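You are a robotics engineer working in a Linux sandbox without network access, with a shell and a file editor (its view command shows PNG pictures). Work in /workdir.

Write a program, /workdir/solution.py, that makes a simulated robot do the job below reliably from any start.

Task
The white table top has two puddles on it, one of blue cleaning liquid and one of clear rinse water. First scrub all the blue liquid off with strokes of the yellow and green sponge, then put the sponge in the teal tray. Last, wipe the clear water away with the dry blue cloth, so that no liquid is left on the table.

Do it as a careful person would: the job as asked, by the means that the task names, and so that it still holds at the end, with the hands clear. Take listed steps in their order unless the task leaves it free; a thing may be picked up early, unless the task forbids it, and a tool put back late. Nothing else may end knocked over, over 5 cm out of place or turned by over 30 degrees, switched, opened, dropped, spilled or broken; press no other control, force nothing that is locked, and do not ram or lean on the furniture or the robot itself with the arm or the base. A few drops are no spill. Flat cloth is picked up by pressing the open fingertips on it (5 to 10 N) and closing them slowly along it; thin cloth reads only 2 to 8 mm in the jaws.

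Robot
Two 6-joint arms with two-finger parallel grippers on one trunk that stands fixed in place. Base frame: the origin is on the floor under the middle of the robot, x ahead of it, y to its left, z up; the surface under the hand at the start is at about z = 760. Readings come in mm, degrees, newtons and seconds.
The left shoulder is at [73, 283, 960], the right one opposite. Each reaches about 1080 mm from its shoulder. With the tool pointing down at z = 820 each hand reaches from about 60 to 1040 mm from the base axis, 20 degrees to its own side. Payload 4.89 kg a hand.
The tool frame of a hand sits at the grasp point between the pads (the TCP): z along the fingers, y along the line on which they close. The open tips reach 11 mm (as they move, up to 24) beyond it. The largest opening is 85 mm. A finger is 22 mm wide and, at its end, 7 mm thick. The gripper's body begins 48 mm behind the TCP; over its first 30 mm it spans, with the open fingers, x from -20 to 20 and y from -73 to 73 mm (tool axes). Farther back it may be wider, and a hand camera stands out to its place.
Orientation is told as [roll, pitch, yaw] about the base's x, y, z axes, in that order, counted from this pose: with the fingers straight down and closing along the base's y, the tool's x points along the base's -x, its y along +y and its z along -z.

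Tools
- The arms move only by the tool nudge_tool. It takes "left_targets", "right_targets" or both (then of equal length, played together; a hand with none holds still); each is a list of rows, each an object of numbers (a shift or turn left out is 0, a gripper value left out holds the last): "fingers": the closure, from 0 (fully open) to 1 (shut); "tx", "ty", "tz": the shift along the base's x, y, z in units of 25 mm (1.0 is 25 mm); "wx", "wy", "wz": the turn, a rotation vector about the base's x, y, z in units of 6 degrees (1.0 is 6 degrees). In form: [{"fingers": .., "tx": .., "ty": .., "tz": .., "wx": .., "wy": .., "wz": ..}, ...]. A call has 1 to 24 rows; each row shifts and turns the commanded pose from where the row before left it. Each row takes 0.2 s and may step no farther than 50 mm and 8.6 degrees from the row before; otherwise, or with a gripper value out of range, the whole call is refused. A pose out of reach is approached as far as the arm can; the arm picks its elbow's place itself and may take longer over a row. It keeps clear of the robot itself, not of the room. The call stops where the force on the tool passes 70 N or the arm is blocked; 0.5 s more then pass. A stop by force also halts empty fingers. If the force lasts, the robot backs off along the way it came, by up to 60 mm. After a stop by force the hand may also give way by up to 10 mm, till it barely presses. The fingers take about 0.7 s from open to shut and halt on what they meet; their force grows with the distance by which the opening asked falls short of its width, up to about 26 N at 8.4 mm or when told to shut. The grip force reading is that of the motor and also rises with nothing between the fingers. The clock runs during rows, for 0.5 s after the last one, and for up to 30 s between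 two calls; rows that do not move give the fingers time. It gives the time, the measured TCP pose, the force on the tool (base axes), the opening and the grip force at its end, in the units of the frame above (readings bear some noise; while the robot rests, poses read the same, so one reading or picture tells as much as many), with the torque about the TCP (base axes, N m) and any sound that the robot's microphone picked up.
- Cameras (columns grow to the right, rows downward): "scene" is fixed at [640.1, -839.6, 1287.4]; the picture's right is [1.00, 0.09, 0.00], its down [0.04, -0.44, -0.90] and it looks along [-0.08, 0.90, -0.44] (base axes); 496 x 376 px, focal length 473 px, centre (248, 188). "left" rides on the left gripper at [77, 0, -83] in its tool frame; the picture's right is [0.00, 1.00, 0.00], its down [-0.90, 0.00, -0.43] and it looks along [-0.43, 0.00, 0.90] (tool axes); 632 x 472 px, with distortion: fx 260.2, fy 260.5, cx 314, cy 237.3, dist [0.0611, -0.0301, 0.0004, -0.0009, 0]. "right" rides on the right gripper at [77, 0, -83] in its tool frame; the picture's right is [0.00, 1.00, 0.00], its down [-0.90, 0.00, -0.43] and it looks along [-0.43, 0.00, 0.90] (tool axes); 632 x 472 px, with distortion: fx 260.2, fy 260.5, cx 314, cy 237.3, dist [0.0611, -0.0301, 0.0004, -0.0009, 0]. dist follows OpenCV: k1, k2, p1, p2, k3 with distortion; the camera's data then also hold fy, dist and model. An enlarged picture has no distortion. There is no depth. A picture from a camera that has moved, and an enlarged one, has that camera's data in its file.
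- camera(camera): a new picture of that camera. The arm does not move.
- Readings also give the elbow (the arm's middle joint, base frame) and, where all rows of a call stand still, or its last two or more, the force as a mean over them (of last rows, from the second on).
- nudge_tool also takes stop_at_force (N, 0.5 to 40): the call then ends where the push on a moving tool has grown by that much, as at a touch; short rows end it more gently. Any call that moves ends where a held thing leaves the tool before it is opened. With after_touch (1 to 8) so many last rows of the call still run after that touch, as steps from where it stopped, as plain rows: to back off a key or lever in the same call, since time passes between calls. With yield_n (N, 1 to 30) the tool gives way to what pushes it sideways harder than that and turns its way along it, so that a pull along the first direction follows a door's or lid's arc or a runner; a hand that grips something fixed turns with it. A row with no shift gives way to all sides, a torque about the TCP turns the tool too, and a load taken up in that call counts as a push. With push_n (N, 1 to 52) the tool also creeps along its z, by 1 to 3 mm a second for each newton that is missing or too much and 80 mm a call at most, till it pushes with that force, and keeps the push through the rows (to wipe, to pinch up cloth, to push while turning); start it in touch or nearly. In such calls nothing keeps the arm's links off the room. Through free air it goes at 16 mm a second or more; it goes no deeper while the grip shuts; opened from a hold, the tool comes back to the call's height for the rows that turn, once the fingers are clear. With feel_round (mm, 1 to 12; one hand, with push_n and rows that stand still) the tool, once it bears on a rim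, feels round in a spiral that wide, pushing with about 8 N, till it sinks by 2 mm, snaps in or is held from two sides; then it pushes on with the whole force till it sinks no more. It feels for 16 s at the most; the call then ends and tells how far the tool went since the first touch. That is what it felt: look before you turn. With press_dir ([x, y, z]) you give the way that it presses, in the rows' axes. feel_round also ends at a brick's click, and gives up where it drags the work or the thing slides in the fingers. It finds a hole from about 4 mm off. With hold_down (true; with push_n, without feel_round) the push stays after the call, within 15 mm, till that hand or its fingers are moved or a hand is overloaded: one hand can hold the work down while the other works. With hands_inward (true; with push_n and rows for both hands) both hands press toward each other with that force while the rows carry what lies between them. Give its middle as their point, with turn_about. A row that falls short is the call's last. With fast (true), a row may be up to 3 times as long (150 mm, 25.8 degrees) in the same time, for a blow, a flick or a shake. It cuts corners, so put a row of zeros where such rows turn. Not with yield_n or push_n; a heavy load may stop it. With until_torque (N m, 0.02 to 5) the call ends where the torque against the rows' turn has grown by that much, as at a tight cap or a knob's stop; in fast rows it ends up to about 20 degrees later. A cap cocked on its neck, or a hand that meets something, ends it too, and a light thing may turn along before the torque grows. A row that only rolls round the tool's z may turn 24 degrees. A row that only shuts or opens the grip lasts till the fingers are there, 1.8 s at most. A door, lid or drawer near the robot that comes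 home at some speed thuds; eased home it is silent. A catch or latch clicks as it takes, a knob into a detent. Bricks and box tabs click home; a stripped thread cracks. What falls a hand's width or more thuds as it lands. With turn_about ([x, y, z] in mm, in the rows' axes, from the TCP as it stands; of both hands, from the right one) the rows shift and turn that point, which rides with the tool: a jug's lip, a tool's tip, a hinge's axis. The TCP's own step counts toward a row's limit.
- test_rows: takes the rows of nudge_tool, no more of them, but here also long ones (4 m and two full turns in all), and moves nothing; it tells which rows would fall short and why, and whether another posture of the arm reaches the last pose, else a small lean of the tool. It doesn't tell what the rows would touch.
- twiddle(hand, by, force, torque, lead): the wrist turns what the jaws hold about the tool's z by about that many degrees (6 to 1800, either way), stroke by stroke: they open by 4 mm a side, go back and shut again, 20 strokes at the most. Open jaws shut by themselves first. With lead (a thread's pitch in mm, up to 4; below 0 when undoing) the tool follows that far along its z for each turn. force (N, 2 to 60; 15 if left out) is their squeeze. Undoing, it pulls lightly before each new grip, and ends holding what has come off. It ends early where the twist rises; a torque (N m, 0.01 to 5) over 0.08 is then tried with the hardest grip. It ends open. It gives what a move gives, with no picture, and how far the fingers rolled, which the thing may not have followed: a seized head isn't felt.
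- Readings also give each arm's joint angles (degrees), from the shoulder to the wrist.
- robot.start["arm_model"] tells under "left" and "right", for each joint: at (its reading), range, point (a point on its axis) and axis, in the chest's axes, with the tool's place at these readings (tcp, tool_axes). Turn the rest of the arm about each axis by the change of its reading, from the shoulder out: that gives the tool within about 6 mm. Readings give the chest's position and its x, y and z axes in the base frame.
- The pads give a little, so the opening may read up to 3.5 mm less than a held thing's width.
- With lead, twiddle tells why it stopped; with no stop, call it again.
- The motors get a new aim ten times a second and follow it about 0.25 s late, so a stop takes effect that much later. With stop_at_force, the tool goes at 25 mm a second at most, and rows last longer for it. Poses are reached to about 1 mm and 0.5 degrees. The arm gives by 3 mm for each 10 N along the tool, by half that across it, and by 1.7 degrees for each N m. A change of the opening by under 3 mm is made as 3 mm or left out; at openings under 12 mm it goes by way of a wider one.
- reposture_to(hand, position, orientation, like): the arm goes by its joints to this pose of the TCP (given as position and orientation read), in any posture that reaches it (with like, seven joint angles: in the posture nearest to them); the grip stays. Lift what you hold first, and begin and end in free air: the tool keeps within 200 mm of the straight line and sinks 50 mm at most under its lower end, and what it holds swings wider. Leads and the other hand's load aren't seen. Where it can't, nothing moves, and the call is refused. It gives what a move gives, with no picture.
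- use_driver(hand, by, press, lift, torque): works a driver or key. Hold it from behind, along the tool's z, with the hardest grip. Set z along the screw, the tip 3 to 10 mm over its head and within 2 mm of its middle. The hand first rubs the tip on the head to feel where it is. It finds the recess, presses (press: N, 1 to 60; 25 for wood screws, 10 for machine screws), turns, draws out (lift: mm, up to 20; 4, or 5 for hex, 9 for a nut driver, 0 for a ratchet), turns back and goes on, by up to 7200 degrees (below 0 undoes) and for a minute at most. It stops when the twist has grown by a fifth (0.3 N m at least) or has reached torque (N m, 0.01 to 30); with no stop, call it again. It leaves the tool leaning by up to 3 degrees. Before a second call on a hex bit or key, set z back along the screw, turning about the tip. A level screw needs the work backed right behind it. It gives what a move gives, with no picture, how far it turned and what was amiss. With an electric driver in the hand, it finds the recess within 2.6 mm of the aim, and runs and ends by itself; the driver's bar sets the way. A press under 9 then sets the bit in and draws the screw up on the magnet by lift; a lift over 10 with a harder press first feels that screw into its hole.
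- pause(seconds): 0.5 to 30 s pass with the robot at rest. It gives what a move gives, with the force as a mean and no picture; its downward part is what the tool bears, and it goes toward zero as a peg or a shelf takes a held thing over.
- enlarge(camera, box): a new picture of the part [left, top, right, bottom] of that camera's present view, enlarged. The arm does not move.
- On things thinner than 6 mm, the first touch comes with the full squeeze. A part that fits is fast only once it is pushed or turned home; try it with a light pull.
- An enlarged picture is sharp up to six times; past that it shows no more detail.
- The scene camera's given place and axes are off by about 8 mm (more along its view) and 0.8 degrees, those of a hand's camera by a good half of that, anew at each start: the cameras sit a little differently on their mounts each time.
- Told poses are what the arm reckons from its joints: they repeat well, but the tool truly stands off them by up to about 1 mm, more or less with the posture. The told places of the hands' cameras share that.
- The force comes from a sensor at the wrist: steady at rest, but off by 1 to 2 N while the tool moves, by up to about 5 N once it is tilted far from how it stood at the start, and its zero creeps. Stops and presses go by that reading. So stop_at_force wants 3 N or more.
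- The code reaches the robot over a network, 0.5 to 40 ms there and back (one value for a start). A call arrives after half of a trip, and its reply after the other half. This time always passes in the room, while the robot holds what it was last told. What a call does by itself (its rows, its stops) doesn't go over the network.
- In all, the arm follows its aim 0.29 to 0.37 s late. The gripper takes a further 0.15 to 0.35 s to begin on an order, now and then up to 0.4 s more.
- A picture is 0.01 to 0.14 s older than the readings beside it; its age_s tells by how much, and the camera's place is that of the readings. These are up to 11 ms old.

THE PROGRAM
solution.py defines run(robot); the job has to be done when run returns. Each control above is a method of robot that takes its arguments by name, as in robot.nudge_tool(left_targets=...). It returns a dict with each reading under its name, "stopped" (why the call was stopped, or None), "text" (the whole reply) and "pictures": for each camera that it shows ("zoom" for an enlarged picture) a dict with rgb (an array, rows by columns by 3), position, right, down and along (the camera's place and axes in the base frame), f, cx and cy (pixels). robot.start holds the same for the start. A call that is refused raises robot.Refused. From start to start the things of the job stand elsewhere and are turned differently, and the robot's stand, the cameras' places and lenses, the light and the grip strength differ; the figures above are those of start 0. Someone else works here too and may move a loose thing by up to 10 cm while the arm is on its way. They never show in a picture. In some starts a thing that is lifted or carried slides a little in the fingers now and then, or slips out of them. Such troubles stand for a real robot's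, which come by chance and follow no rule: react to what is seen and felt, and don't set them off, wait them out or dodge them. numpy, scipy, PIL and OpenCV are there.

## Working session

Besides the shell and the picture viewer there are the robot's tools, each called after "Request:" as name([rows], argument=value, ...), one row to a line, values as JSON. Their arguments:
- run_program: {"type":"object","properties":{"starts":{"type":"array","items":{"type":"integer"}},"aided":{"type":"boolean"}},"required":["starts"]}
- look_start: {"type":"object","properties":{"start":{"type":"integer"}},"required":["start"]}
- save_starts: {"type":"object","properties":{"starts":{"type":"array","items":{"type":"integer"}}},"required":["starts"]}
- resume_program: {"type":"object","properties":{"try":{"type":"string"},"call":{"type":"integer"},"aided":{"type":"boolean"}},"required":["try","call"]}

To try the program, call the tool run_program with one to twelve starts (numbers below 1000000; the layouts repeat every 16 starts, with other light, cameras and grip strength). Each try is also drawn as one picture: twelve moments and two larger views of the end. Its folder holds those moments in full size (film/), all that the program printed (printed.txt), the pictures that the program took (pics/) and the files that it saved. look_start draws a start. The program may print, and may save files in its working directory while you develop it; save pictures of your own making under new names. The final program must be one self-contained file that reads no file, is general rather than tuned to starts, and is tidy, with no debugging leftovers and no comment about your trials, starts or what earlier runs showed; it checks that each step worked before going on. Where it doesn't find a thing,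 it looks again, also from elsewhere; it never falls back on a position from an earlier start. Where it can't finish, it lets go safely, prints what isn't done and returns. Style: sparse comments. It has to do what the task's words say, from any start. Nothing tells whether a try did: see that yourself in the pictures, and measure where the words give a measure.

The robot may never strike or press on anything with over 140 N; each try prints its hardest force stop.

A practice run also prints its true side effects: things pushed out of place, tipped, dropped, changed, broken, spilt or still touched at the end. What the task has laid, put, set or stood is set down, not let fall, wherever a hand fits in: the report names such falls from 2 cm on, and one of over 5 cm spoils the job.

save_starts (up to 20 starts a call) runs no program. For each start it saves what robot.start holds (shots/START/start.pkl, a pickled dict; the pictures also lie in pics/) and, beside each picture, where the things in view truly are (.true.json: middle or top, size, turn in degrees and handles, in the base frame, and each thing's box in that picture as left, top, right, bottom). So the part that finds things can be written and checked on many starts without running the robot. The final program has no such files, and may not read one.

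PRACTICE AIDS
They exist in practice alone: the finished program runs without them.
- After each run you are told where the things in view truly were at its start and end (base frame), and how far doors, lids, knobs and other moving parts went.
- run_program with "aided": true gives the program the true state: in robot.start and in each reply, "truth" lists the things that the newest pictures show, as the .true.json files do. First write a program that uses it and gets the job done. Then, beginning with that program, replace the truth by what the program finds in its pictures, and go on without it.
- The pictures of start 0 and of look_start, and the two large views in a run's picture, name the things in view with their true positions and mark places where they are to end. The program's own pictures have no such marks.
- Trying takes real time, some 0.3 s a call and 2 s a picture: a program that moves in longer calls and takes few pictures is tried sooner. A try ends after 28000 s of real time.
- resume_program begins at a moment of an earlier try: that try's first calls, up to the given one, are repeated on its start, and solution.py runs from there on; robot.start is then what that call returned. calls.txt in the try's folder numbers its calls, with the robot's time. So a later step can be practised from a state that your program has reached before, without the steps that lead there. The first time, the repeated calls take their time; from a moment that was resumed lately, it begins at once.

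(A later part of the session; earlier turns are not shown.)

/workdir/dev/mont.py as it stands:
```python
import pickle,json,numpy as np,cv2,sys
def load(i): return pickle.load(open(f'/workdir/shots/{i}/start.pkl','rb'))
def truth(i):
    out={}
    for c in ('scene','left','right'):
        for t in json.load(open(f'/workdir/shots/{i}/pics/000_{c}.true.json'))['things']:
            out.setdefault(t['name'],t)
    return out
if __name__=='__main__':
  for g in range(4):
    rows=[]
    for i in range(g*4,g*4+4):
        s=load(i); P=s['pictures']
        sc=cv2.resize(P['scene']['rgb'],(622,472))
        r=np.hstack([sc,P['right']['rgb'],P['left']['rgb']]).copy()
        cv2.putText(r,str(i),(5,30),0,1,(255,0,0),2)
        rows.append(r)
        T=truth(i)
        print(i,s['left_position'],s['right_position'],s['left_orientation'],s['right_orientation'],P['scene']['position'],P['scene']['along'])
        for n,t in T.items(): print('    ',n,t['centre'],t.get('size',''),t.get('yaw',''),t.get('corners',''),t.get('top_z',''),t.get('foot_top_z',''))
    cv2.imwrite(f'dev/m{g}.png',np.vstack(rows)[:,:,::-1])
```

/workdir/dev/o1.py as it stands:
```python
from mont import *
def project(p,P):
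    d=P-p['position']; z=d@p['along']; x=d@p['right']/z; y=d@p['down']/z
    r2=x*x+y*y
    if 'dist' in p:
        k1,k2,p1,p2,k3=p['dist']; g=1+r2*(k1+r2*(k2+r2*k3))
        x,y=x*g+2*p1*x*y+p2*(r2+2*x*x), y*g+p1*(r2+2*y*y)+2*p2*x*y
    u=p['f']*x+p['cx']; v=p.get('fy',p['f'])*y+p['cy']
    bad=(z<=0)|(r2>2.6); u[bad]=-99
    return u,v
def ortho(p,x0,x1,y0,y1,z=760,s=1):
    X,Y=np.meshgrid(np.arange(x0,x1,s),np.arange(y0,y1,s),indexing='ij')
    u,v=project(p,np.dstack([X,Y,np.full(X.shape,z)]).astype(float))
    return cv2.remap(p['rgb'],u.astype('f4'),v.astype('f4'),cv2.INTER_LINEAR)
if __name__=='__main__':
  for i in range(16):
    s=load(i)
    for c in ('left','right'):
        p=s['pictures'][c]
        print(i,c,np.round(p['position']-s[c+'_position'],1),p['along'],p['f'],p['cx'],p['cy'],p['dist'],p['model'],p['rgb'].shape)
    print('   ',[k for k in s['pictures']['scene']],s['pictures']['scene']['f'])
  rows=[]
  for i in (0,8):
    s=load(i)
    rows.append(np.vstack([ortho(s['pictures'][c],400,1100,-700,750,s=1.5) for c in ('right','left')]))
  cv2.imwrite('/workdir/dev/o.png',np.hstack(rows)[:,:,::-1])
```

View /workdir/dev/o.png

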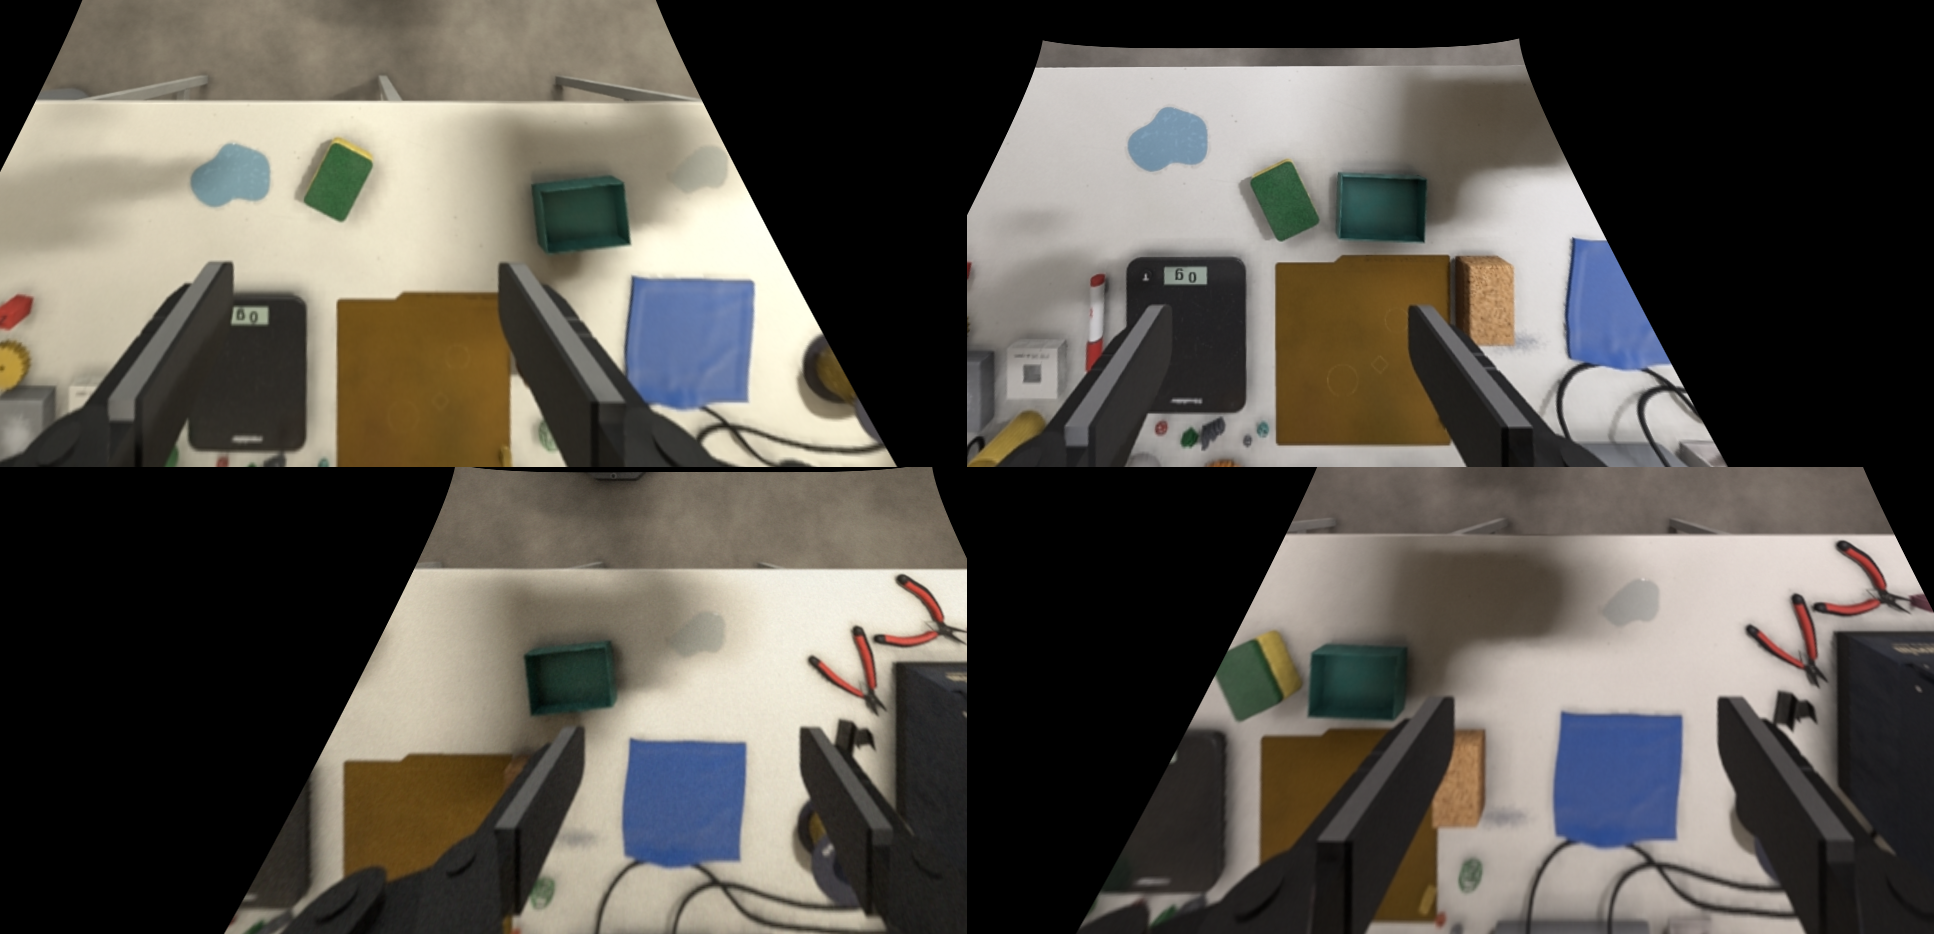

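```bash
cd /workdir; cat > dev/lib0.py <<'E'
import numpy as np, cv2, pickle
from scipy.spatial.transform import Rotation as Rot
class R:
    def __init__(s,robot):
        s.r=robot; s.last=robot.start; s.n=0
    def pos(s,h): return np.array(s.last[h+'_position'],float)
    def rot(s,h): return Rot.from_euler('xyz',s.last[h+'_orientation'],degrees=True)
    def call(s,h,rows,tag='',**k):
        s.last=s.r.nudge_tool(**{h+'_targets':rows},**k); s.show(h,tag); return s.last
    def show(s,h,tag):
        l=s.last
        print(f"{tag:10s} t={l['time']} p={l[h+'_position']} o={l[h+'_orientation']} F={l[h+'_force']} T={l[h+'_ft_torque']} w={l[h+'_width']} g={l[h+'_finger_force']} stop={l['stopped']} pics={list(l.get('pictures',{}))}")
    def go(s,h,p=None,yaw=None,f=None,step=40,tag='',**k):
        d=np.zeros(3) if p is None else np.array(p,float)-s.pos(h)
        w=np.zeros(3) if yaw is None else (Rot.from_euler('z',yaw,degrees=True)*s.rot(h).inv()).as_rotvec(degrees=True)
        n=int(max(1,np.ceil(np.linalg.norm(d)/step),np.ceil(np.linalg.norm(w)/8)))
        row=dict(zip(('tx','ty','tz','wx','wy','wz'),map(float,np.r_[d/25/n,w/6/n])))
        if f is not None: row['fingers']=f
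        while n>0:
            s.call(h,[row]*min(n,24),tag,**k); n-=24
            if s.last['stopped']: break
        return s.last
    def path(s,h,pts,step=15,tag='',**k):
        rows=[]; c=s.pos(h)[:2]
        for q in pts:
            q=np.array(q,float); d=q-c; n=int(max(1,np.ceil(np.linalg.norm(d)/step)))
            rows+=[{'tx':float(d[0]/25/n),'ty':float(d[1]/25/n)}]*n; c=q
        for i in range(0,len(rows),24): s.call(h,rows[i:i+24],tag,**k)
    def pic(s,c,name):
        r=s.r.camera(camera=c); p=r['pictures'][c]
        pickle.dump(p,open(name+'.pkl','wb')); return r
def thing(rep,name):
    return [t for t in rep['truth'] if t['name']==name][0]
E
cat > dev/e1.py <<'E'
def run(robot):
    r=R(robot); h='right'
    print(type(robot.start['truth']))
    T=robot.start['truth']
    sp=thing(robot.start,'sponge'); c=np.array(sp['corners'])[:,:2]
    e=[c[1]-c[0],c[2]-c[1]]; e=max(e,key=np.linalg.norm); yaw=(np.degrees(np.arctan2(e[1],e[0]))+90)%180-90
    x,y,_=sp['centre']
    r.go(h,[x,y,900],yaw,tag='over'); print(r.last['text']); print(r.last.keys())
    r.go(h,[x,y,830],yaw,tag='over2')
    r.go(h,[x,y,791],yaw,step=15,tag='down')
    for f in (0.25,0.32,0.39,0.46):
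        r.call(h,[{'fingers':f}]*2,tag=f'f{f}')
    r.go(h,[x,y,850],step=20,tag='lift'); print(thing(r.last,'sponge'))
    r.pic('scene','a')
    r.go(h,[660,-345,810],0,tag='to puddle')
    r.go(h,[660,-345,780],step=3,tag='touch',stop_at_force=4)
    r.call(h,[{}]*4,'press',push_n=6); print(r.last['text']);print(thing(r.last,'sponge'))
    r.pic('scene','b')
    r.path(h,[[730,-345],[590,-345],[660,-345]],push_n=6,tag='stroke')
    print(thing(r.last,'sponge'))
    r.go(h,r.pos(h)+[0,0,40],tag='up')
    r.go(h,[740,-345,900],tag='look')
    r.pic('scene','c')
E
cat dev/lib0.py dev/e1.py > solution.py
```

```text
(no output)
```

Request:
run_program(starts=[0], aided=true)

```text
start 0: the program ran to its end; ended at 25 s after 17 calls; force stops 0; side effects: sponge is still touched; picture: runs/002_start0/film.png
truly, at the start (base frame, mm): sponge middle [654.0, -189.0, 776.0]; printed tray middle [708.0, 159.0, 771.0], turned 96.0 degrees; microfibre cloth middle [898.0, 325.0, 763.0], its own corners [[811.0, 419.0, 763.0], [805.0, 243.0, 763.0], [980.0, 236.0, 764.0], [987.0, 410.0, 763.0]], 100% lying open; flat-nose pliers middle [718.0, 568.0, 766.0], turned -90.0 degrees; flat-nose pliers handle middle [685.0, 597.0, 766.0], turned to -0.0 degrees (shut 0.0, open 28.0); printed cable clip middle [800.0, 566.0, 767.0], turned -10.0 degrees; long-nose pliers middle [648.0, 681.0, 766.0], turned -90.0 degrees; printed cable clip middle [803.0, 594.0, 767.0], turned 10.0 degrees; long-nose pliers handle middle [593.0, 684.0, 766.0], turned to -0.0 degrees (shut 0.0, open 28.0)
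truly, at the end (base frame, mm): sponge middle [739.0, -344.0, 880.0]; printed tray middle [708.0, 159.0, 771.0], turned 96.0 degrees; microfibre cloth middle [898.0, 325.0, 763.0], its own corners [[811.0, 419.0, 763.0], [805.0, 243.0, 763.0], [980.0, 236.0, 764.0], [987.0, 410.0, 763.0]], 100% lying open; spool scale middle [935.0, -320.0, 769.0], turned -90.0 degrees; marker pen middle [925.0, -455.0, 769.0], turned -2.0 degrees; test cube middle [850.0, -660.0, 772.0], turned 78.0 degrees; purge curl middle [1078.0, -360.0, 766.0], turned -170.0 degrees; support scrap middle [1082.0, -285.0, 770.0], turned -65.0 degrees; printed plant pot middle [1075.0, -460.0, 790.0], turned -90.0 degrees; flat-nose pliers middle [718.0, 568.0, 766.0], turned -90.0 degrees; support scrap middle [1095.0, -318.0, 768.0], turned -140.0 degrees; smooth build plate middle [971.0, -65.0, 761.0], turned -90.0 degrees; flat-nose pliers handle middle [685.0, 597.0, 766.0], turned to -0.0 degrees (shut 0.0, open 28.0); test cube middle [865.0, -710.0, 772.0], turned 93.0 degrees; printed gear middle [935.0, -680.0, 765.0], turned -90.0 degrees; printed cable clip middle [800.0, 566.0, 767.0], turned -10.0 degrees
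truly, parts that move: flat-nose pliers handle turns from 0 (shut) to 28 (open) degrees: -0 at the start, -0 to -0 on the way, -0 at the end; long-nose pliers handle turns from 0 (shut) to 28 (open) degrees: -0 at the start, -0 to -0 on the way, -0 at the end
, 0.02, -0.01] w=48.3 g=6.7 stop=None pics=[]
lift       t=12.8 p=[653.6, -189.2, 848.2] o=[0.1, -0.1, -27.1] F=[-0.2, -0.2, -0.1] T=[0.04, -0.01, -0.05] w=48.1 g=5.2 stop=None pics=[]
{'name': 'sponge', 'centre': [653.0, -189.0, 828.0], 'corners': [[706.0, -181.0, 815.0], [628.0, -141.0, 816.0], [600.0, -196.0, 815.0], [678.0, -236.0, 815.0]], 'top_z': 846.0}
to puddle  t=14.5 p=[660.5, -346.3, 810.7] o=[-0.1, -0.2, 0.0] F=[0.1, -0.3, 0.2] T=[0.04, 0.04, 0.01] w=48.1 g=5.4 stop=None pics=[]
touch      t=16.8 p=[661.1, -344.9, 794.3] o=[-0.2, -0.2, 0.0] F=[0.0, -0.3, 2.0] T=[0.02, 0.06, -0.02] w=48.1 g=6.3 stop=stopped in row 9 (right hand): the force on the tool changed by as much as was asked; the commanded pose now lies on the row's line, as far along as the tool got pics=[]
press      t=18.3 p=[660.7, -345.1, 792.7] o=[-0.2, -0.3, 0.0] F=[-0.1, -0.6, 3.9] T=[0.08, 0.02, 0.0] w=48.3 g=6.6 stop=None pics=[]
time: 18.3
left_position: [590.9, 335.0, 1049.4]
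left_orientation: [0.0, 0.0, 0.0]
left_force: [0.0, -0.4, -0.3]
left_mean force: [-0.02, -0.48, -0.26]
left_ft_torque: [0.05, 0.0, 0.01]
left_width: 85.1
left_finger_force: 0.0
left_joint angles: [-5.3, 5.3, 0.0, 98.2, 103.6, 90.0, -5.3]
left_elbow: [100.0, 416.9, 1383.0]
right_position: [660.7, -345.1, 792.7]
right_orientation: [-0.2, -0.3, 0.0]
right_force: [-0.1, -0.6, 3.9]
right_mean force: [0.13, -0.32, 3.37]
right_ft_torque: [0.08, 0.02, 0.0]
right_width: 48.3
right_finger_force: 6.6
right_joint angles: [-5.6, 31.6, 0.0, 105.5, 137.5, 90.1, -5.6]
right_elbow: [283.2, -435.2, 1322.2]
right joints allow a turn about the tool's z of: [180.0, -170.0]
chest position: [-0.0, 0.1, 960.1]
chest axes: [[1.0, 0.0, 0.0001], [0.0, 1.0, 0.0], [-0.0001, 0.0, 1.0]]
{'name': 'sponge', 'centre': [660.0, -345.0, 776.0], 'corners': [[704.0, -375.0, 763.0], [704.0, -314.0, 763.0], [616.0, -314.0, 763.0], [616.0, -375.0, 763.0]], 'top_z': 792.0}
stroke     t=23.0 p=[659.3, -344.9, 789.5] o=[-0.3, 0.2, 0.0] F=[-3.2, -0.4, 6.4] T=[-0.01, 0.06, 0.0] w=48.3 g=6.5 stop=None pics=[]
{'name': 'sponge', 'centre': [657.0, -345.0, 776.0], 'corners': [[701.0, -375.0, 788.0], [701.0, -314.0, 788.0], [612.0, -314.0, 764.0], [612.0, -375.0, 764.0]], 'top_z': 793.0}
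up         t=23.9 p=[659.8, -344.9, 827.2] o=[-0.2, 0.0, 0.0] F=[-0.7, -0.3, -0.1] T=[0.04, -0.09, -0.03] w=48.1 g=5.3 stop=None pics=[]
look       t=25.2 p=[739.1, -344.7, 900.6] o=[-0.2, 0.1, 0.0] F=[0.0, 0.1, -0.1] T=[-0.04, 0.0, -0.01] w=48.1 g=5.0 stop=None pics=[]
```

```bash
cd /workdir; ls -R runs/002_start0 | head -50; cut -c1-220 runs/002_start0/printed.txt | grep -v '^left\|^right\|^chest' | head -20; cat runs/002_start0/calls.txt | cut -c1-150 | head -8
```

```text
runs/002_start0:
a.pkl
b.pkl
c.pkl
calls.txt
film
film.png
pics
printed.txt
solution.py

runs/002_start0/film:
00_0s.png
01_6s.png
02_6s.png
03_12s.png
04_13s.png
05_18s.png
06_18s.png
07_18s.png
08_24s.png
09_25s.png
10_25s.png
11_25s.png

runs/002_start0/pics:
000_left.json
000_left.png
000_right.json
000_right.png
000_scene.json
000_scene.png
011_scene.json
011_scene.png
016_scene.json
016_scene.png
021_scene.json
021_scene.png
<class 'list'>
over       t=1.9 p=[654.2, -188.6, 900.1] o=[0.1, 0.1, -27.2] F=[-0.7, -0.4, 0.3] T=[0.06, -0.08, 0.01] w=85.1 g=0.1 stop=None pics=[]
time: 1.9
dict_keys(['stopped', 'text', 'time', 'left_position', 'left_orientation', 'left_force', 'left_ft_torque', 'left_width', 'left_finger_force', 'left_joint angles', 'left_elbow', 'right_position', 'right_orientation', 'rig
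over2      t=3.0 p=[653.2, -188.5, 830.4] o=[0.1, 0.0, -27.1] F=[-0.1, -0.1, 0.0] T=[0.04, -0.02, 0.02] w=85.1 g=0.0 stop=None pics=[]
down       t=4.3 p=[654.8, -189.4, 790.7] o=[-0.4, -0.2, -27.1] F=[0.0, 0.5, 0.1] T=[-0.07, -0.01, -0.02] w=85.1 g=0.0 stop=None pics=[]
f0.25      t=6.0 p=[654.7, -189.5, 790.8] o=[-0.4, -0.2, -27.1] F=[-0.3, 0.3, 0.3] T=[-0.08, -0.03, -0.02] w=64.4 g=0.7 stop=None pics=[]
f0.32      t=7.3 p=[654.6, -189.5, 791.4] o=[-0.4, -0.2, -27.1] F=[-0.3, 0.2, 2.1] T=[-0.06, -0.02, -0.01] w=58.9 g=3.5 stop=None pics=[]
f0.39      t=9.4 p=[654.8, -189.4, 791.8] o=[-0.4, -0.3, -27.1] F=[-0.2, -0.2, 2.9] T=[0.0, 0.02, 0.0] w=54.1 g=4.9 stop=None pics=[]
f0.46      t=11.5 p=[655.0, -189.1, 792.1] o=[0.1, -0.1, -27.1] F=[-0.3, -0.7, 3.8] T=[0.06, 0.02, -0.01] w=48.3 g=6.7 stop=None pics=[]
lift       t=12.8 p=[653.6, -189.2, 848.2] o=[0.1, -0.1, -27.1] F=[-0.2, -0.2, -0.1] T=[0.04, -0.01, -0.05] w=48.1 g=5.2 stop=None pics=[]
{'name': 'sponge', 'centre': [653.0, -189.0, 828.0], 'corners': [[706.0, -181.0, 815.0], [628.0, -141.0, 816.0], [600.0, -196.0, 815.0], [678.0, -236.0, 815.0]], 'top_z': 846.0}
to puddle  t=14.5 p=[660.5, -346.3, 810.7] o=[-0.1, -0.2, 0.0] F=[0.1, -0.3, 0.2] T=[0.04, 0.04, 0.01] w=48.1 g=5.4 stop=None pics=[]
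touch      t=16.8 p=[661.1, -344.9, 794.3] o=[-0.2, -0.2, 0.0] F=[0.0, -0.3, 2.0] T=[0.02, 0.06, -0.02] w=48.1 g=6.3 stop=stopped in row 9 (right hand): the force on the tool changed by as much as was asked; the commande
press      t=18.3 p=[660.7, -345.1, 792.7] o=[-0.2, -0.3, 0.0] F=[-0.1, -0.6, 3.9] T=[0.08, 0.02, 0.0] w=48.3 g=6.6 stop=None pics=[]
time: 18.3
{'name': 'sponge', 'centre': [660.0, -345.0, 776.0], 'corners': [[704.0, -375.0, 763.0], [704.0, -314.0, 763.0], [616.0, -314.0, 763.0], [616.0, -375.0, 763.0]], 'top_z': 792.0}
stroke     t=23.0 p=[659.3, -344.9, 789.5] o=[-0.3, 0.2, 0.0] F=[-3.2, -0.4, 6.4] T=[-0.01, 0.06, 0.0] w=48.3 g=6.5 stop=None pics=[]
{'name': 'sponge', 'centre': [657.0, -345.0, 776.0], 'corners': [[701.0, -375.0, 788.0], [701.0, -314.0, 788.0], [612.0, -314.0, 764.0], [612.0, -375.0, 764.0]], 'top_z': 793.0}
up         t=23.9 p=[659.8, -344.9, 827.2] o=[-0.2, 0.0, 0.0] F=[-0.7, -0.3, -0.1] T=[0.04, -0.09, -0.03] w=48.1 g=5.3 stop=None pics=[]
1 1.9 s nudge_tool
2 3.0 s nudge_tool
3 4.3 s nudge_tool
4 6.0 s nudge_tool
5 7.3 s nudge_tool
6 9.4 s nudge_tool
7 11.5 s nudge_tool
8 12.8 s nudge_tool
```

View /workdir/runs/002_start0/film.png

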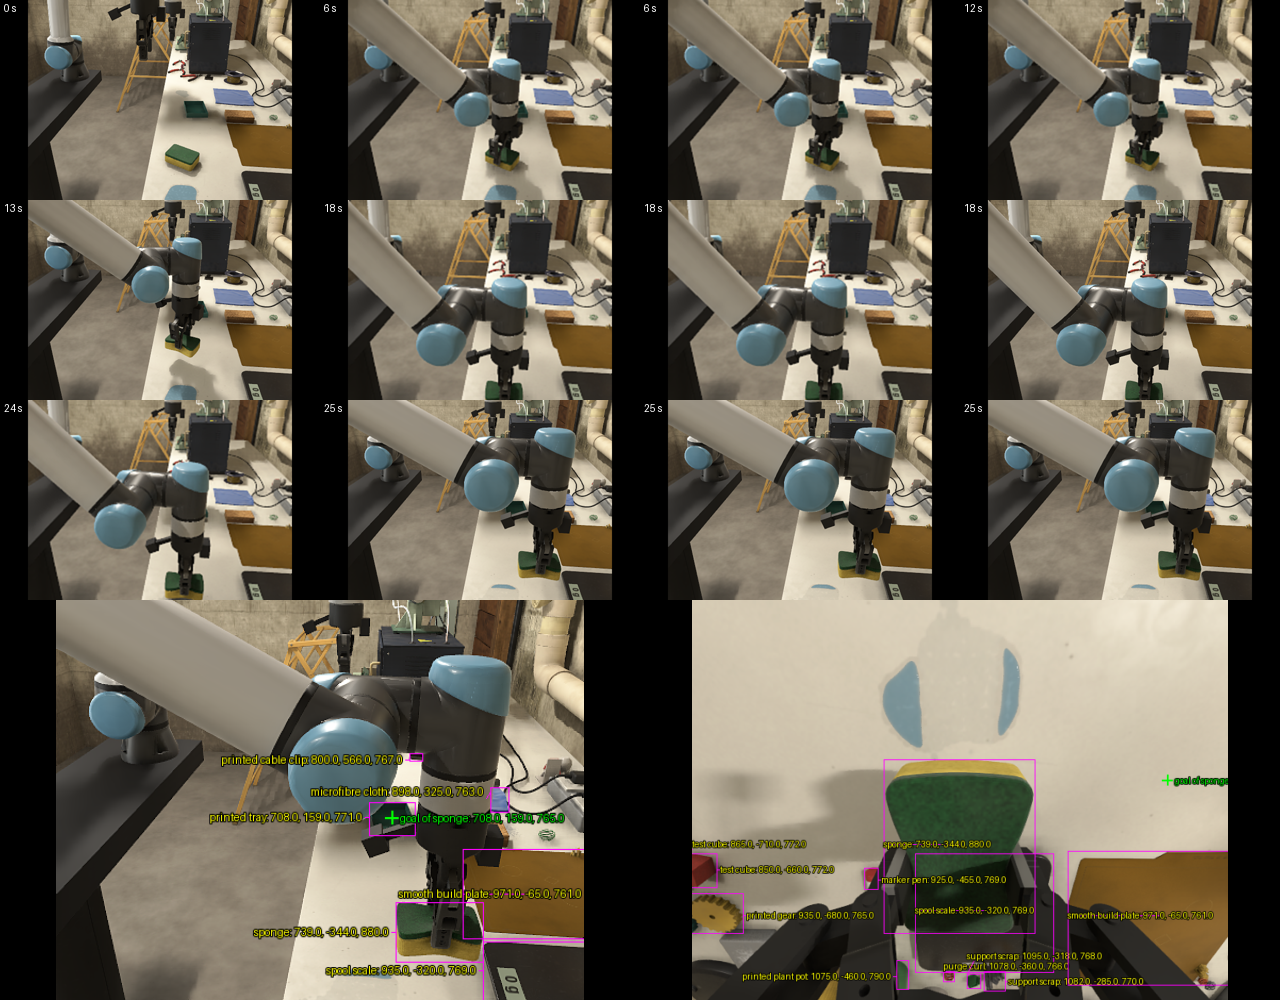

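```bash
cd /workdir; python3 -c "
import cv2
a=cv2.imread('runs/002_start0/film.png'); print(a.shape)
b=a[600:780,840:1080]; b=cv2.resize(b,None,fx=3,fy=3,interpolation=cv2.INTER_CUBIC)
import numpy as np
c=np.clip((b.astype(float)-b[20:60,20:60].mean((0,1)))*5+170,0,255).astype('u1')
cv2.imwrite('dev/t.png',np.hstack([b,c]))"; sed -n 24,25p runs/002_start0/printed.txt | cut -c1-900; grep dict_keys runs/002_start0/printed.txt
```

```text
(1000, 1280, 3)
over2      t=3.0 p=[653.2, -188.5, 830.4] o=[0.1, 0.0, -27.1] F=[-0.1, -0.1, 0.0] T=[0.04, -0.02, 0.02] w=85.1 g=0.0 stop=None pics=[]
down       t=4.3 p=[654.8, -189.4, 790.7] o=[-0.4, -0.2, -27.1] F=[0.0, 0.5, 0.1] T=[-0.07, -0.01, -0.02] w=85.1 g=0.0 stop=None pics=[]
dict_keys(['stopped', 'text', 'time', 'left_position', 'left_orientation', 'left_force', 'left_ft_torque', 'left_width', 'left_finger_force', 'left_joint angles', 'left_elbow', 'right_position', 'right_orientation', 'right_force', 'right_ft_torque', 'right_width', 'right_finger_force', 'right_joint angles', 'right_elbow', "right joints allow a turn about the tool's z of", 'chest position', 'chest axes', 'truth', 'pictures'])
```

View /workdir/dev/t.png

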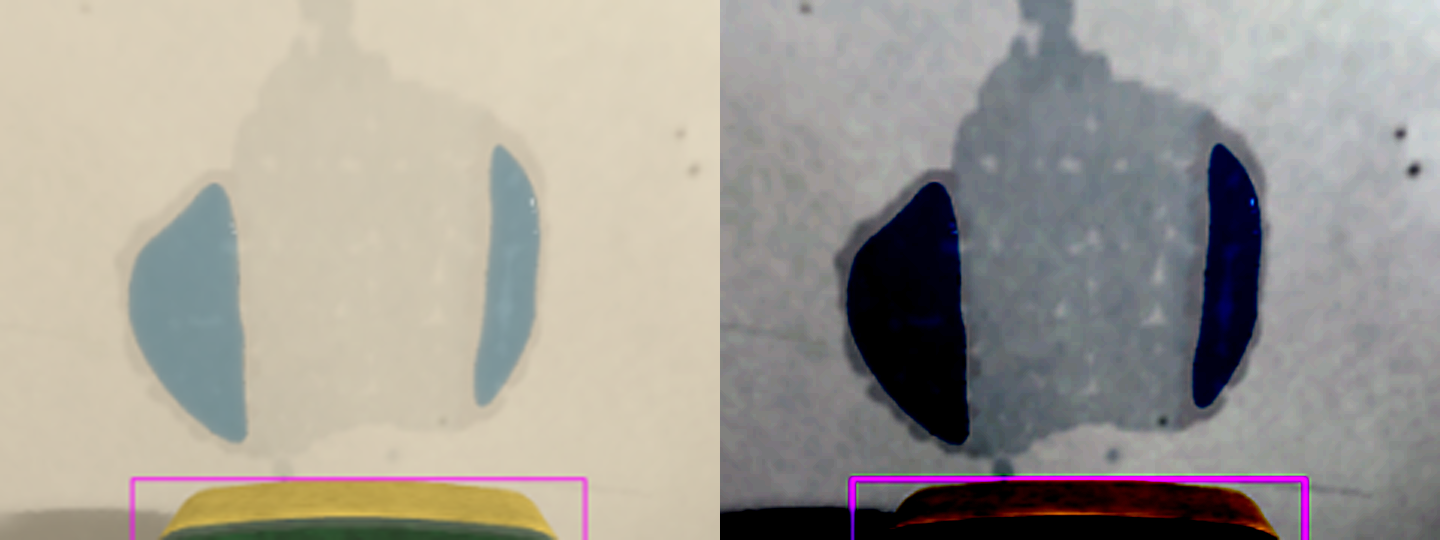

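```bash
cd /workdir; cat > dev/e2.py <<'E'
def run(robot):
    r=R(robot); h='right'
    sp=thing(robot.start,'sponge'); c=np.array(sp['corners'])[:,:2]
    e=[c[1]-c[0],c[2]-c[1]]; e=max(e,key=np.linalg.norm); yaw=(np.degrees(np.arctan2(e[1],e[0]))+90)%180-90
    x,y,_=sp['centre']
    def look(n):
        r.go(h,r.pos(h)+[0,0,40],tag='up')
        r.go(h,[740,-350,940],0,tag='look'); r.pic(h,n)
    r.go(h,[740,-350,940],0,tag='look'); r.pic(h,'s0')
    r.go(h,[x,y,850],yaw,tag='over2')
    r.go(h,[x,y,794],yaw,step=15,tag='down')
    r.call(h,[{'fingers':0.46}]*2,tag=f'f')
    r.go(h,[x,y,850],step=20,tag='lift')
    for k in range(2):
        r.go(h,[600,-395,815],0,tag='to puddle')
        r.go(h,[600,-395,780],step=3,tag='touch',stop_at_force=4)
        r.path(h,[[720,-395],[600,-395],[600,-352],[720,-352],[600,-352],[600,-310],[720,-310],[600,-310]],step=10,push_n=6,tag='stroke')
        look(f's{k+1}')
    for k in range(4):
        robot.pause(seconds=20); r.pic(h,f's{k+3}')
    t=thing(robot.start,'printed tray'); x,y,_=t['centre']
    r.go(h,[x,y,940],84,tag='tray'); r.pic(h,'t0')
E
cat dev/lib0.py dev/e2.py > solution.py
```

```text
(no output)
```

Request:
run_program(starts=[0], aided=true)

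```text
start 0: the program ran to its end; ended at 146 s after 34 calls; force stops 0; side effects: sponge is still touched; picture: runs/003_start0/film.png
truly, at the start (base frame, mm): sponge middle [654.0, -189.0, 776.0]; printed tray middle [708.0, 159.0, 771.0], turned 96.0 degrees; microfibre cloth middle [898.0, 325.0, 763.0], its own corners [[811.0, 419.0, 763.0], [805.0, 243.0, 763.0], [980.0, 236.0, 764.0], [987.0, 410.0, 763.0]], 100% lying open; flat-nose pliers middle [718.0, 568.0, 766.0], turned -90.0 degrees; flat-nose pliers handle middle [685.0, 597.0, 766.0], turned to -0.0 degrees (shut 0.0, open 28.0); printed cable clip middle [800.0, 566.0, 767.0], turned -10.0 degrees; long-nose pliers middle [648.0, 681.0, 766.0], turned -90.0 degrees; printed cable clip middle [803.0, 594.0, 767.0], turned 10.0 degrees; long-nose pliers handle middle [593.0, 684.0, 766.0], turned to -0.0 degrees (shut 0.0, open 28.0)
truly, at the end (base frame, mm): sponge middle [707.0, 159.0, 915.0]; printed tray middle [708.0, 159.0, 771.0], turned 96.0 degrees; microfibre cloth middle [898.0, 325.0, 763.0], its own corners [[811.0, 419.0, 763.0], [805.0, 243.0, 763.0], [980.0, 236.0, 764.0], [987.0, 410.0, 763.0]], 100% lying open; sanding block middle [885.0, 102.0, 775.0], turned 0.0 degrees; failed print middle [1029.0, 115.0, 771.0], turned -91.0 degrees; flat-nose pliers middle [718.0, 568.0, 766.0], turned -90.0 degrees; smooth build plate middle [971.0, -65.0, 761.0], turned -90.0 degrees; flat-nose pliers handle middle [685.0, 597.0, 766.0], turned to -0.0 degrees (shut 0.0, open 28.0); support scrap middle [1065.0, 55.0, 769.0], turned -20.0 degrees; printed cable clip middle [800.0, 566.0, 767.0], turned -10.0 degrees; long-nose pliers middle [648.0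, 681.0, 766.0], turned -90.0 degrees; purge curl middle [1098.0, 72.0, 765.0], turned -20.0 degrees; printed cable clip middle [803.0, 594.0, 767.0], turned 10.0 degrees; purge curl middle [1115.0, 94.0, 767.0], turned -90.0 degrees; long-nose pliers handle middle [593.0, 684.0, 766.0], turned to -0.0 degrees (shut 0.0, open 28.0)
truly, parts that move: flat-nose pliers handle turns from 0 (shut) to 28 (open) degrees: -0 at the start, -0 to -0 on the way, -0 at the end; long-nose pliers handle turns from 0 (shut) to 28 (open) degrees: -0 at the start, -0 to -0 on the way, -0 at the end; spool scale tare button slides from 0 (shut) to 2 (open) mm: -0 at the start, -0 to -0 on the way, -0 at the end
1, -0.01] w=48.1 g=4.8 stop=None pics=[]
touch      t=13.0 p=[599.9, -394.6, 797.8] o=[0.3, -0.2, -0.3] F=[-0.3, -0.1, 2.5] T=[-0.01, 0.0, -0.03] w=48.3 g=5.8 stop=stopped in row 9 (right hand): the force on the tool changed by as much as was asked; the commanded pose now lies on the row's line, as far along as the tool got pics=[]
stroke     t=18.5 p=[611.3, -394.3, 793.4] o=[0.3, -0.5, -0.3] F=[3.0, -0.1, 5.7] T=[0.03, -0.02, 0.0] w=48.8 g=6.7 stop=None pics=[]
stroke     t=24.0 p=[661.7, -351.9, 793.2] o=[0.3, -0.6, -0.3] F=[2.6, 0.0, 5.4] T=[0.03, -0.1, 0.01] w=48.8 g=6.4 stop=None pics=[]
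stroke     t=29.4 p=[710.7, -309.8, 793.2] o=[0.3, -0.4, -0.4] F=[1.5, 0.3, 6.3] T=[0.0, -0.01, 0.0] w=48.8 g=5.9 stop=None pics=[]
stroke     t=32.3 p=[601.2, -309.2, 792.5] o=[0.3, -0.5, -0.3] F=[3.4, -0.4, 5.9] T=[0.04, 0.0, 0.0] w=48.8 g=7.0 stop=None pics=[]
up         t=33.2 p=[599.3, -309.5, 830.0] o=[0.3, -0.3, -0.3] F=[0.0, 0.1, -0.4] T=[-0.01, 0.04, -0.02] w=48.1 g=4.6 stop=None pics=[]
look       t=34.9 p=[739.5, -349.7, 939.9] o=[-0.2, 0.3, 0.2] F=[-0.1, 0.2, -0.2] T=[-0.06, -0.01, -0.01] w=48.1 g=4.1 stop=None pics=[]
to puddle  t=36.8 p=[600.4, -395.3, 815.1] o=[0.0, -0.2, 0.1] F=[0.4, 0.0, -0.2] T=[0.03, 0.11, 0.02] w=48.1 g=4.7 stop=None pics=[]
touch      t=39.0 p=[600.8, -395.4, 798.4] o=[0.0, 0.0, 0.2] F=[-0.2, 0.2, 1.9] T=[-0.01, 0.01, 0.01] w=48.3 g=5.3 stop=stopped in row 8 (right hand): the force on the tool changed by as much as was asked; the commanded pose now lies on the row's line, as far along as the tool got pics=[]
stroke     t=44.5 p=[600.6, -395.8, 793.8] o=[0.0, -0.3, 0.2] F=[3.0, 0.3, 5.2] T=[0.0, 0.03, 0.01] w=48.8 g=6.8 stop=None pics=[]
stroke     t=50.0 p=[651.2, -352.1, 792.8] o=[0.0, -0.3, 0.1] F=[3.4, -0.2, 5.9] T=[0.03, -0.01, 0.0] w=48.8 g=6.6 stop=None pics=[]
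stroke     t=55.5 p=[700.7, -310.1, 793.3] o=[0.0, -0.3, 0.2] F=[3.3, -0.3, 5.6] T=[0.04, 0.02, 0.01] w=48.8 g=6.3 stop=None pics=[]
stroke     t=58.1 p=[601.0, -310.4, 793.0] o=[0.0, -0.4, 0.1] F=[3.5, -0.1, 5.7] T=[0.02, -0.01, 0.0] w=48.8 g=6.1 stop=None pics=[]
up         t=59.0 p=[598.9, -310.7, 830.2] o=[0.0, -0.1, 0.2] F=[0.1, 0.2, -0.3] T=[-0.02, 0.06, -0.01] w=48.1 g=5.1 stop=None pics=[]
look       t=60.7 p=[740.2, -349.8, 940.1] o=[0.0, 0.0, -0.3] F=[-0.1, 0.3, -0.1] T=[-0.05, -0.01, -0.01] w=48.1 g=4.4 stop=None pics=[]
tray       t=146.3 p=[706.9, 158.7, 939.4] o=[-0.1, 0.2, 84.1] F=[-0.3, 0.3, -0.2] T=[-0.02, -0.03, 0.02] w=48.1 g=3.9 stop=None pics=[]
```

```bash
cd /workdir; cat > dev/v.py <<'E'
import sys,pickle,glob
sys.path.insert(0,'/workdir/dev')
from o1 import *
def enh(o,g=6):
    o=o.astype('f4'); b=cv2.medianBlur(o.astype('u1'),99).astype('f4')
    return np.clip((o/np.maximum(b,1)-1)*200*g+170,0,255).astype('u1')
if __name__=='__main__':
    d=sys.argv[1]; x0,x1,y0,y1=map(int,sys.argv[2].split(','))
    a=[];b=[]
    for n in sys.argv[3:]:
        p=pickle.load(open(f'{d}/{n}.pkl','rb')); o=ortho(p,x0,x1,y0,y1); a.append(o); b.append(enh(o))
    cv2.imwrite('/workdir/dev/t.png',np.vstack([np.hstack(a),np.hstack(b)])[:,:,::-1])
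E
python3 dev/v.py runs/003_start0 540,800,-480,-230 s0 s1 s2 s3 s4 s5 s6
```

```text
(no output)
```

View /workdir/dev/t.png

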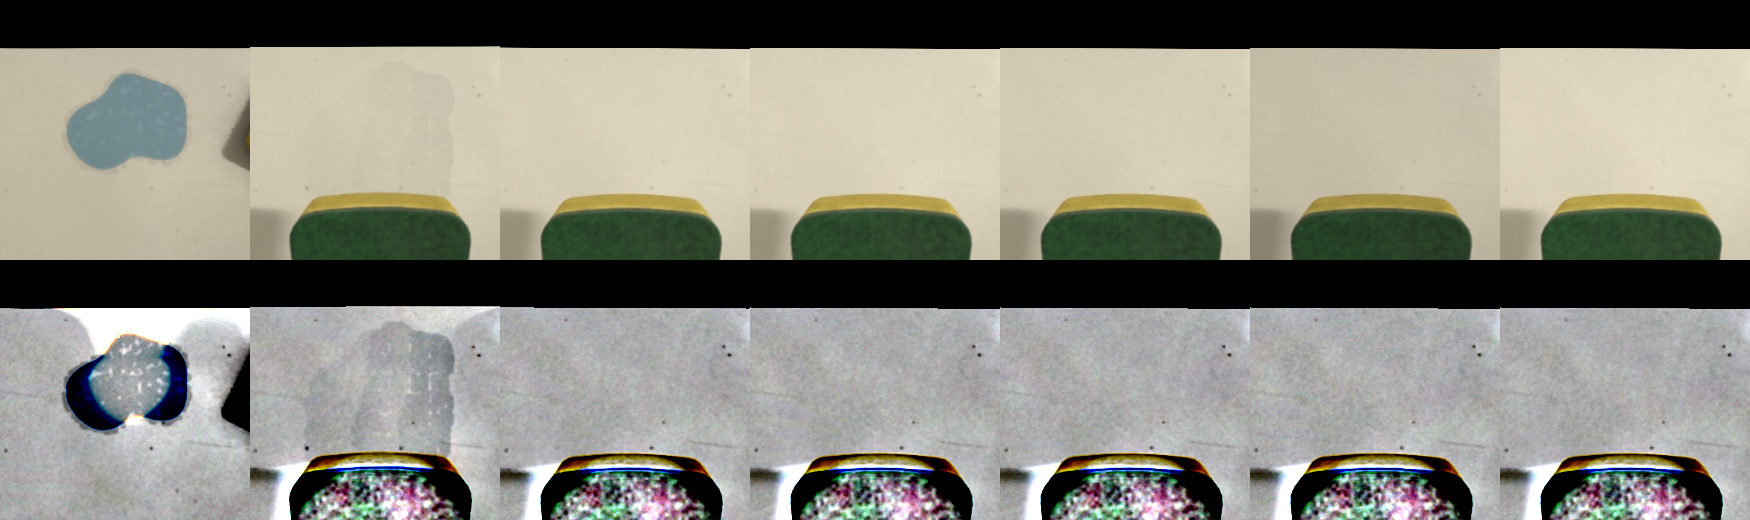

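```bash
cd /workdir; cat > dev/e3.py <<'E'
def run(robot):
    r=R(robot); h='left'
    def cl(n):
        r.pic('scene',n); t=thing(r.r.camera(camera=h),'microfibre cloth'); print('   cloth',t['centre'],t['own_corners'],t['top_z'],t['lies_open'])
    x,y,_=thing(robot.start,'microfibre cloth')['centre']
    wx,wy=600,400
    r.go(h,[wx+50,wy,940],0,tag='look'); r.pic(h,'s0')
    r.go(h,[x,y,800],0,f=0.25,tag='over')
    r.go(h,[x,y,770],step=3,tag='touch',stop_at_force=4)
    r.call(h,[{}]*3,'press',push_n=7)
    r.call(h,[{'fingers':float(f)} for f in np.linspace(0.3,1,14)]+[{}]*2,'pinch',push_n=7)
    cl('c0')
    z=r.pos(h)[2]
    r.go(h,[x,y,z+25],step=10,tag='lift'); cl('c1')
    r.go(h,[wx,wy,z+25],step=20,tag='drag'); cl('c2')
    r.go(h,[wx,wy,z-10],step=3,tag='touch',stop_at_force=4)
    r.path(h,[[wx-30,wy],[wx+30,wy],[wx,wy]],step=10,push_n=5,tag='stroke'); cl('c3')
    r.go(h,[wx,wy,z+25],step=10,tag='lift')
    r.go(h,[x,y,z+25],step=20,tag='drag'); cl('c4')
    r.go(h,[x,y,z+3],step=10,tag='down')
    r.call(h,[{'fingers':float(f)} for f in np.linspace(0.9,0.25,6)],'open')
    r.go(h,[x,y,880],tag='up'); cl('c5')
    r.go(h,[wx+50,wy,940],0,tag='look'); r.pic(h,'s1')
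E
cat dev/lib0.py dev/e3.py > solution.py; python3 - <<'E'
import sys; sys.path.insert(0,'/workdir/dev')
from o1 import *
o=ortho(load(4)['pictures']['left'],400,1000,100,700); cv2.imwrite('/workdir/dev/t.png',o[:,:,::-1])
E
```

```text
(no output)
```

View /workdir/dev/t.png

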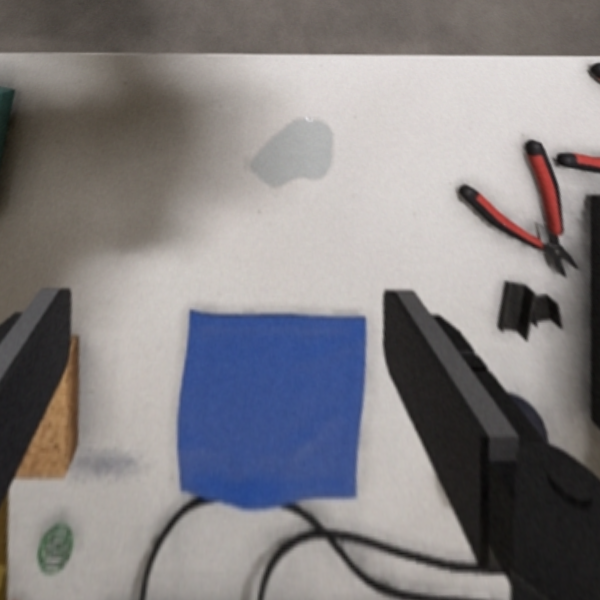

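```bash
cd /workdir; sed -i 's/wx,wy=600,400/wx,wy=553,395/' dev/e3.py; cat dev/lib0.py dev/e3.py > solution.py
```

```text
(no output)
```

Request:
run_program(starts=[4], aided=true)

```text
start 4: the program ran to its end; ended at 41 s after 29 calls; force stops 0; side effects: sponge was laid on the spill, not wiped over it; picture: runs/004_start4/film.png
truly, at the start (base frame, mm): sponge middle [551.0, -186.0, 776.0]; printed tray middle [537.0, 61.0, 771.0], turned 169.0 degrees; microfibre cloth middle [798.0, 375.0, 763.0], its own corners [[711.0, 469.0, 763.0], [705.0, 293.0, 763.0], [880.0, 286.0, 764.0], [887.0, 460.0, 763.0]], 100% lying open; flat-nose pliers middle [618.0, 618.0, 766.0], turned -90.0 degrees; sanding block middle [785.0, 152.0, 775.0], turned 0.0 degrees; flat-nose pliers handle middle [585.0, 647.0, 766.0], turned to -0.0 degrees (shut 0.0, open 28.0); printed cable clip middle [700.0, 616.0, 767.0], turned -10.0 degrees
truly, at the end (base frame, mm): sponge middle [551.0, -186.0, 776.0]; printed tray middle [537.0, 61.0, 771.0], turned 169.0 degrees; microfibre cloth middle [793.0, 387.0, 769.0], its own corners [[694.0, 402.0, 763.0], [697.0, 353.0, 764.0], [867.0, 309.0, 764.0], [857.0, 468.0, 763.0]], 69% lying open; flat-nose pliers middle [618.0, 618.0, 766.0], turned -90.0 degrees; printed cable clip middle [700.0, 616.0, 767.0], turned -10.0 degrees; flat-nose pliers handle middle [585.0, 647.0, 766.0], turned to -0.0 degrees (shut 0.0, open 28.0); printed cable clip middle [703.0, 644.0, 767.0], turned 10.0 degrees; sanding block middle [785.0, 152.0, 775.0], turned 0.0 degrees; small filament spool middle [839.0, 599.0, 783.0], turned -50.0 degrees; long-nose pliers middle [548.0, 731.0, 766.0], turned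 -90.0 degrees; dryer cord middle [934.0, 552.0, 773.0]; failed print middle [929.0, 165.0, 771.0], turned -91.0 degrees
truly, parts that move: flat-nose pliers handle turns from 0 (shut) to 28 (open) degrees: -0 at the start, -0 to -0 on the way, -0 at the end; long-nose pliers handle turns from 0 (shut) to 28 (open) degrees: -0 at the start, -0 to -0 on the way, -0 at the end
.3] F=[-0.8, 0.4, 6.5] T=[-0.04, 0.05, 0.01] w=64.8 g=1.2 stop=None pics=[]
pinch      t=17.3 p=[798.4, 375.5, 787.3] o=[0.4, -0.3, 0.4] F=[-0.3, 0.2, 7.0] T=[-0.05, 0.14, -0.01] w=5.9 g=9.9 stop=None pics=[]
   cloth [798.0, 376.0, 768.0] [[717.0, 448.0, 763.0], [709.0, 314.0, 763.0], [858.0, 295.0, 766.0], [879.0, 447.0, 763.0]] 797.0 0.74
lift       t=19.3 p=[797.5, 374.8, 808.2] o=[0.0, 0.2, 0.4] F=[-0.1, 0.2, -0.5] T=[-0.02, -0.03, 0.0] w=4.5 g=35.2 stop=None pics=[]
   cloth [797.0, 374.0, 776.0] [[708.0, 433.0, 764.0], [710.0, 317.0, 763.0], [858.0, 298.0, 763.0], [877.0, 441.0, 763.0]] 809.0 0.68
drag       t=22.6 p=[552.9, 396.0, 813.0] o=[0.0, 0.2, 0.4] F=[0.8, 0.3, -0.3] T=[-0.05, 0.08, 0.02] w=4.5 g=34.7 stop=None pics=[]
   cloth [566.0, 395.0, 778.0] [[523.0, 462.0, 763.0], [494.0, 318.0, 763.0], [648.0, 367.0, 764.0], [644.0, 440.0, 763.0]] 813.0 0.53
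touch      t=25.3 p=[553.2, 395.0, 789.4] o=[0.0, 0.2, 0.4] F=[0.7, 0.1, 2.1] T=[-0.03, 0.11, 0.01] w=4.5 g=34.8 stop=stopped in row 10 (left hand): the force on the tool changed by as much as was asked; the commanded pose now lies on the row's line, as far along as the tool got pics=[]
stroke     t=28.6 p=[553.6, 394.8, 788.7] o=[0.0, -0.2, 0.3] F=[2.3, -0.2, 4.8] T=[0.02, 0.04, 0.02] w=4.5 g=35.2 stop=None pics=[]
   cloth [567.0, 395.0, 769.0] [[525.0, 460.0, 763.0], [519.0, 306.0, 763.0], [658.0, 385.0, 763.0], [642.0, 457.0, 763.0]] 790.0 0.58
lift       t=29.9 p=[551.8, 394.7, 810.9] o=[0.0, -0.2, 0.4] F=[0.4, 0.4, -0.4] T=[-0.06, 0.03, -0.01] w=4.5 g=34.4 stop=None pics=[]
drag       t=33.1 p=[797.1, 374.8, 812.1] o=[0.0, -0.2, 0.4] F=[0.1, 0.4, -0.5] T=[-0.07, 0.03, 0.01] w=4.5 g=34.5 stop=None pics=[]
   cloth [792.0, 378.0, 777.0] [[695.0, 405.0, 763.0], [696.0, 349.0, 763.0], [865.0, 311.0, 764.0], [861.0, 450.0, 763.0]] 812.0 0.6
down       t=34.5 p=[799.1, 375.9, 791.6] o=[0.0, -0.3, 0.4] F=[1.7, -0.2, 3.0] T=[-0.03, 0.17, 0.02] w=4.5 g=34.8 stop=None pics=[]
open       t=37.5 p=[798.9, 376.1, 789.9] o=[0.0, -0.3, 0.4] F=[0.9, 0.5, 0.4] T=[-0.07, 0.11, 0.0] w=64.4 g=0.0 stop=None pics=[]
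up         t=38.8 p=[797.4, 374.9, 880.2] o=[0.0, -0.3, 0.4] F=[0.4, 0.2, -0.3] T=[-0.04, 0.05, -0.02] w=64.4 g=0.1 stop=None pics=[]
   cloth [793.0, 387.0, 769.0] [[694.0, 402.0, 763.0], [697.0, 353.0, 764.0], [867.0, 309.0, 764.0], [857.0, 468.0, 763.0]] 795.0 0.69
look       t=40.7 p=[603.2, 395.6, 939.7] o=[0.0, -0.1, -0.2] F=[0.1, 0.5, -0.1] T=[-0.06, 0.0, 0.0] w=64.4 g=0.1 stop=None pics=[]
```

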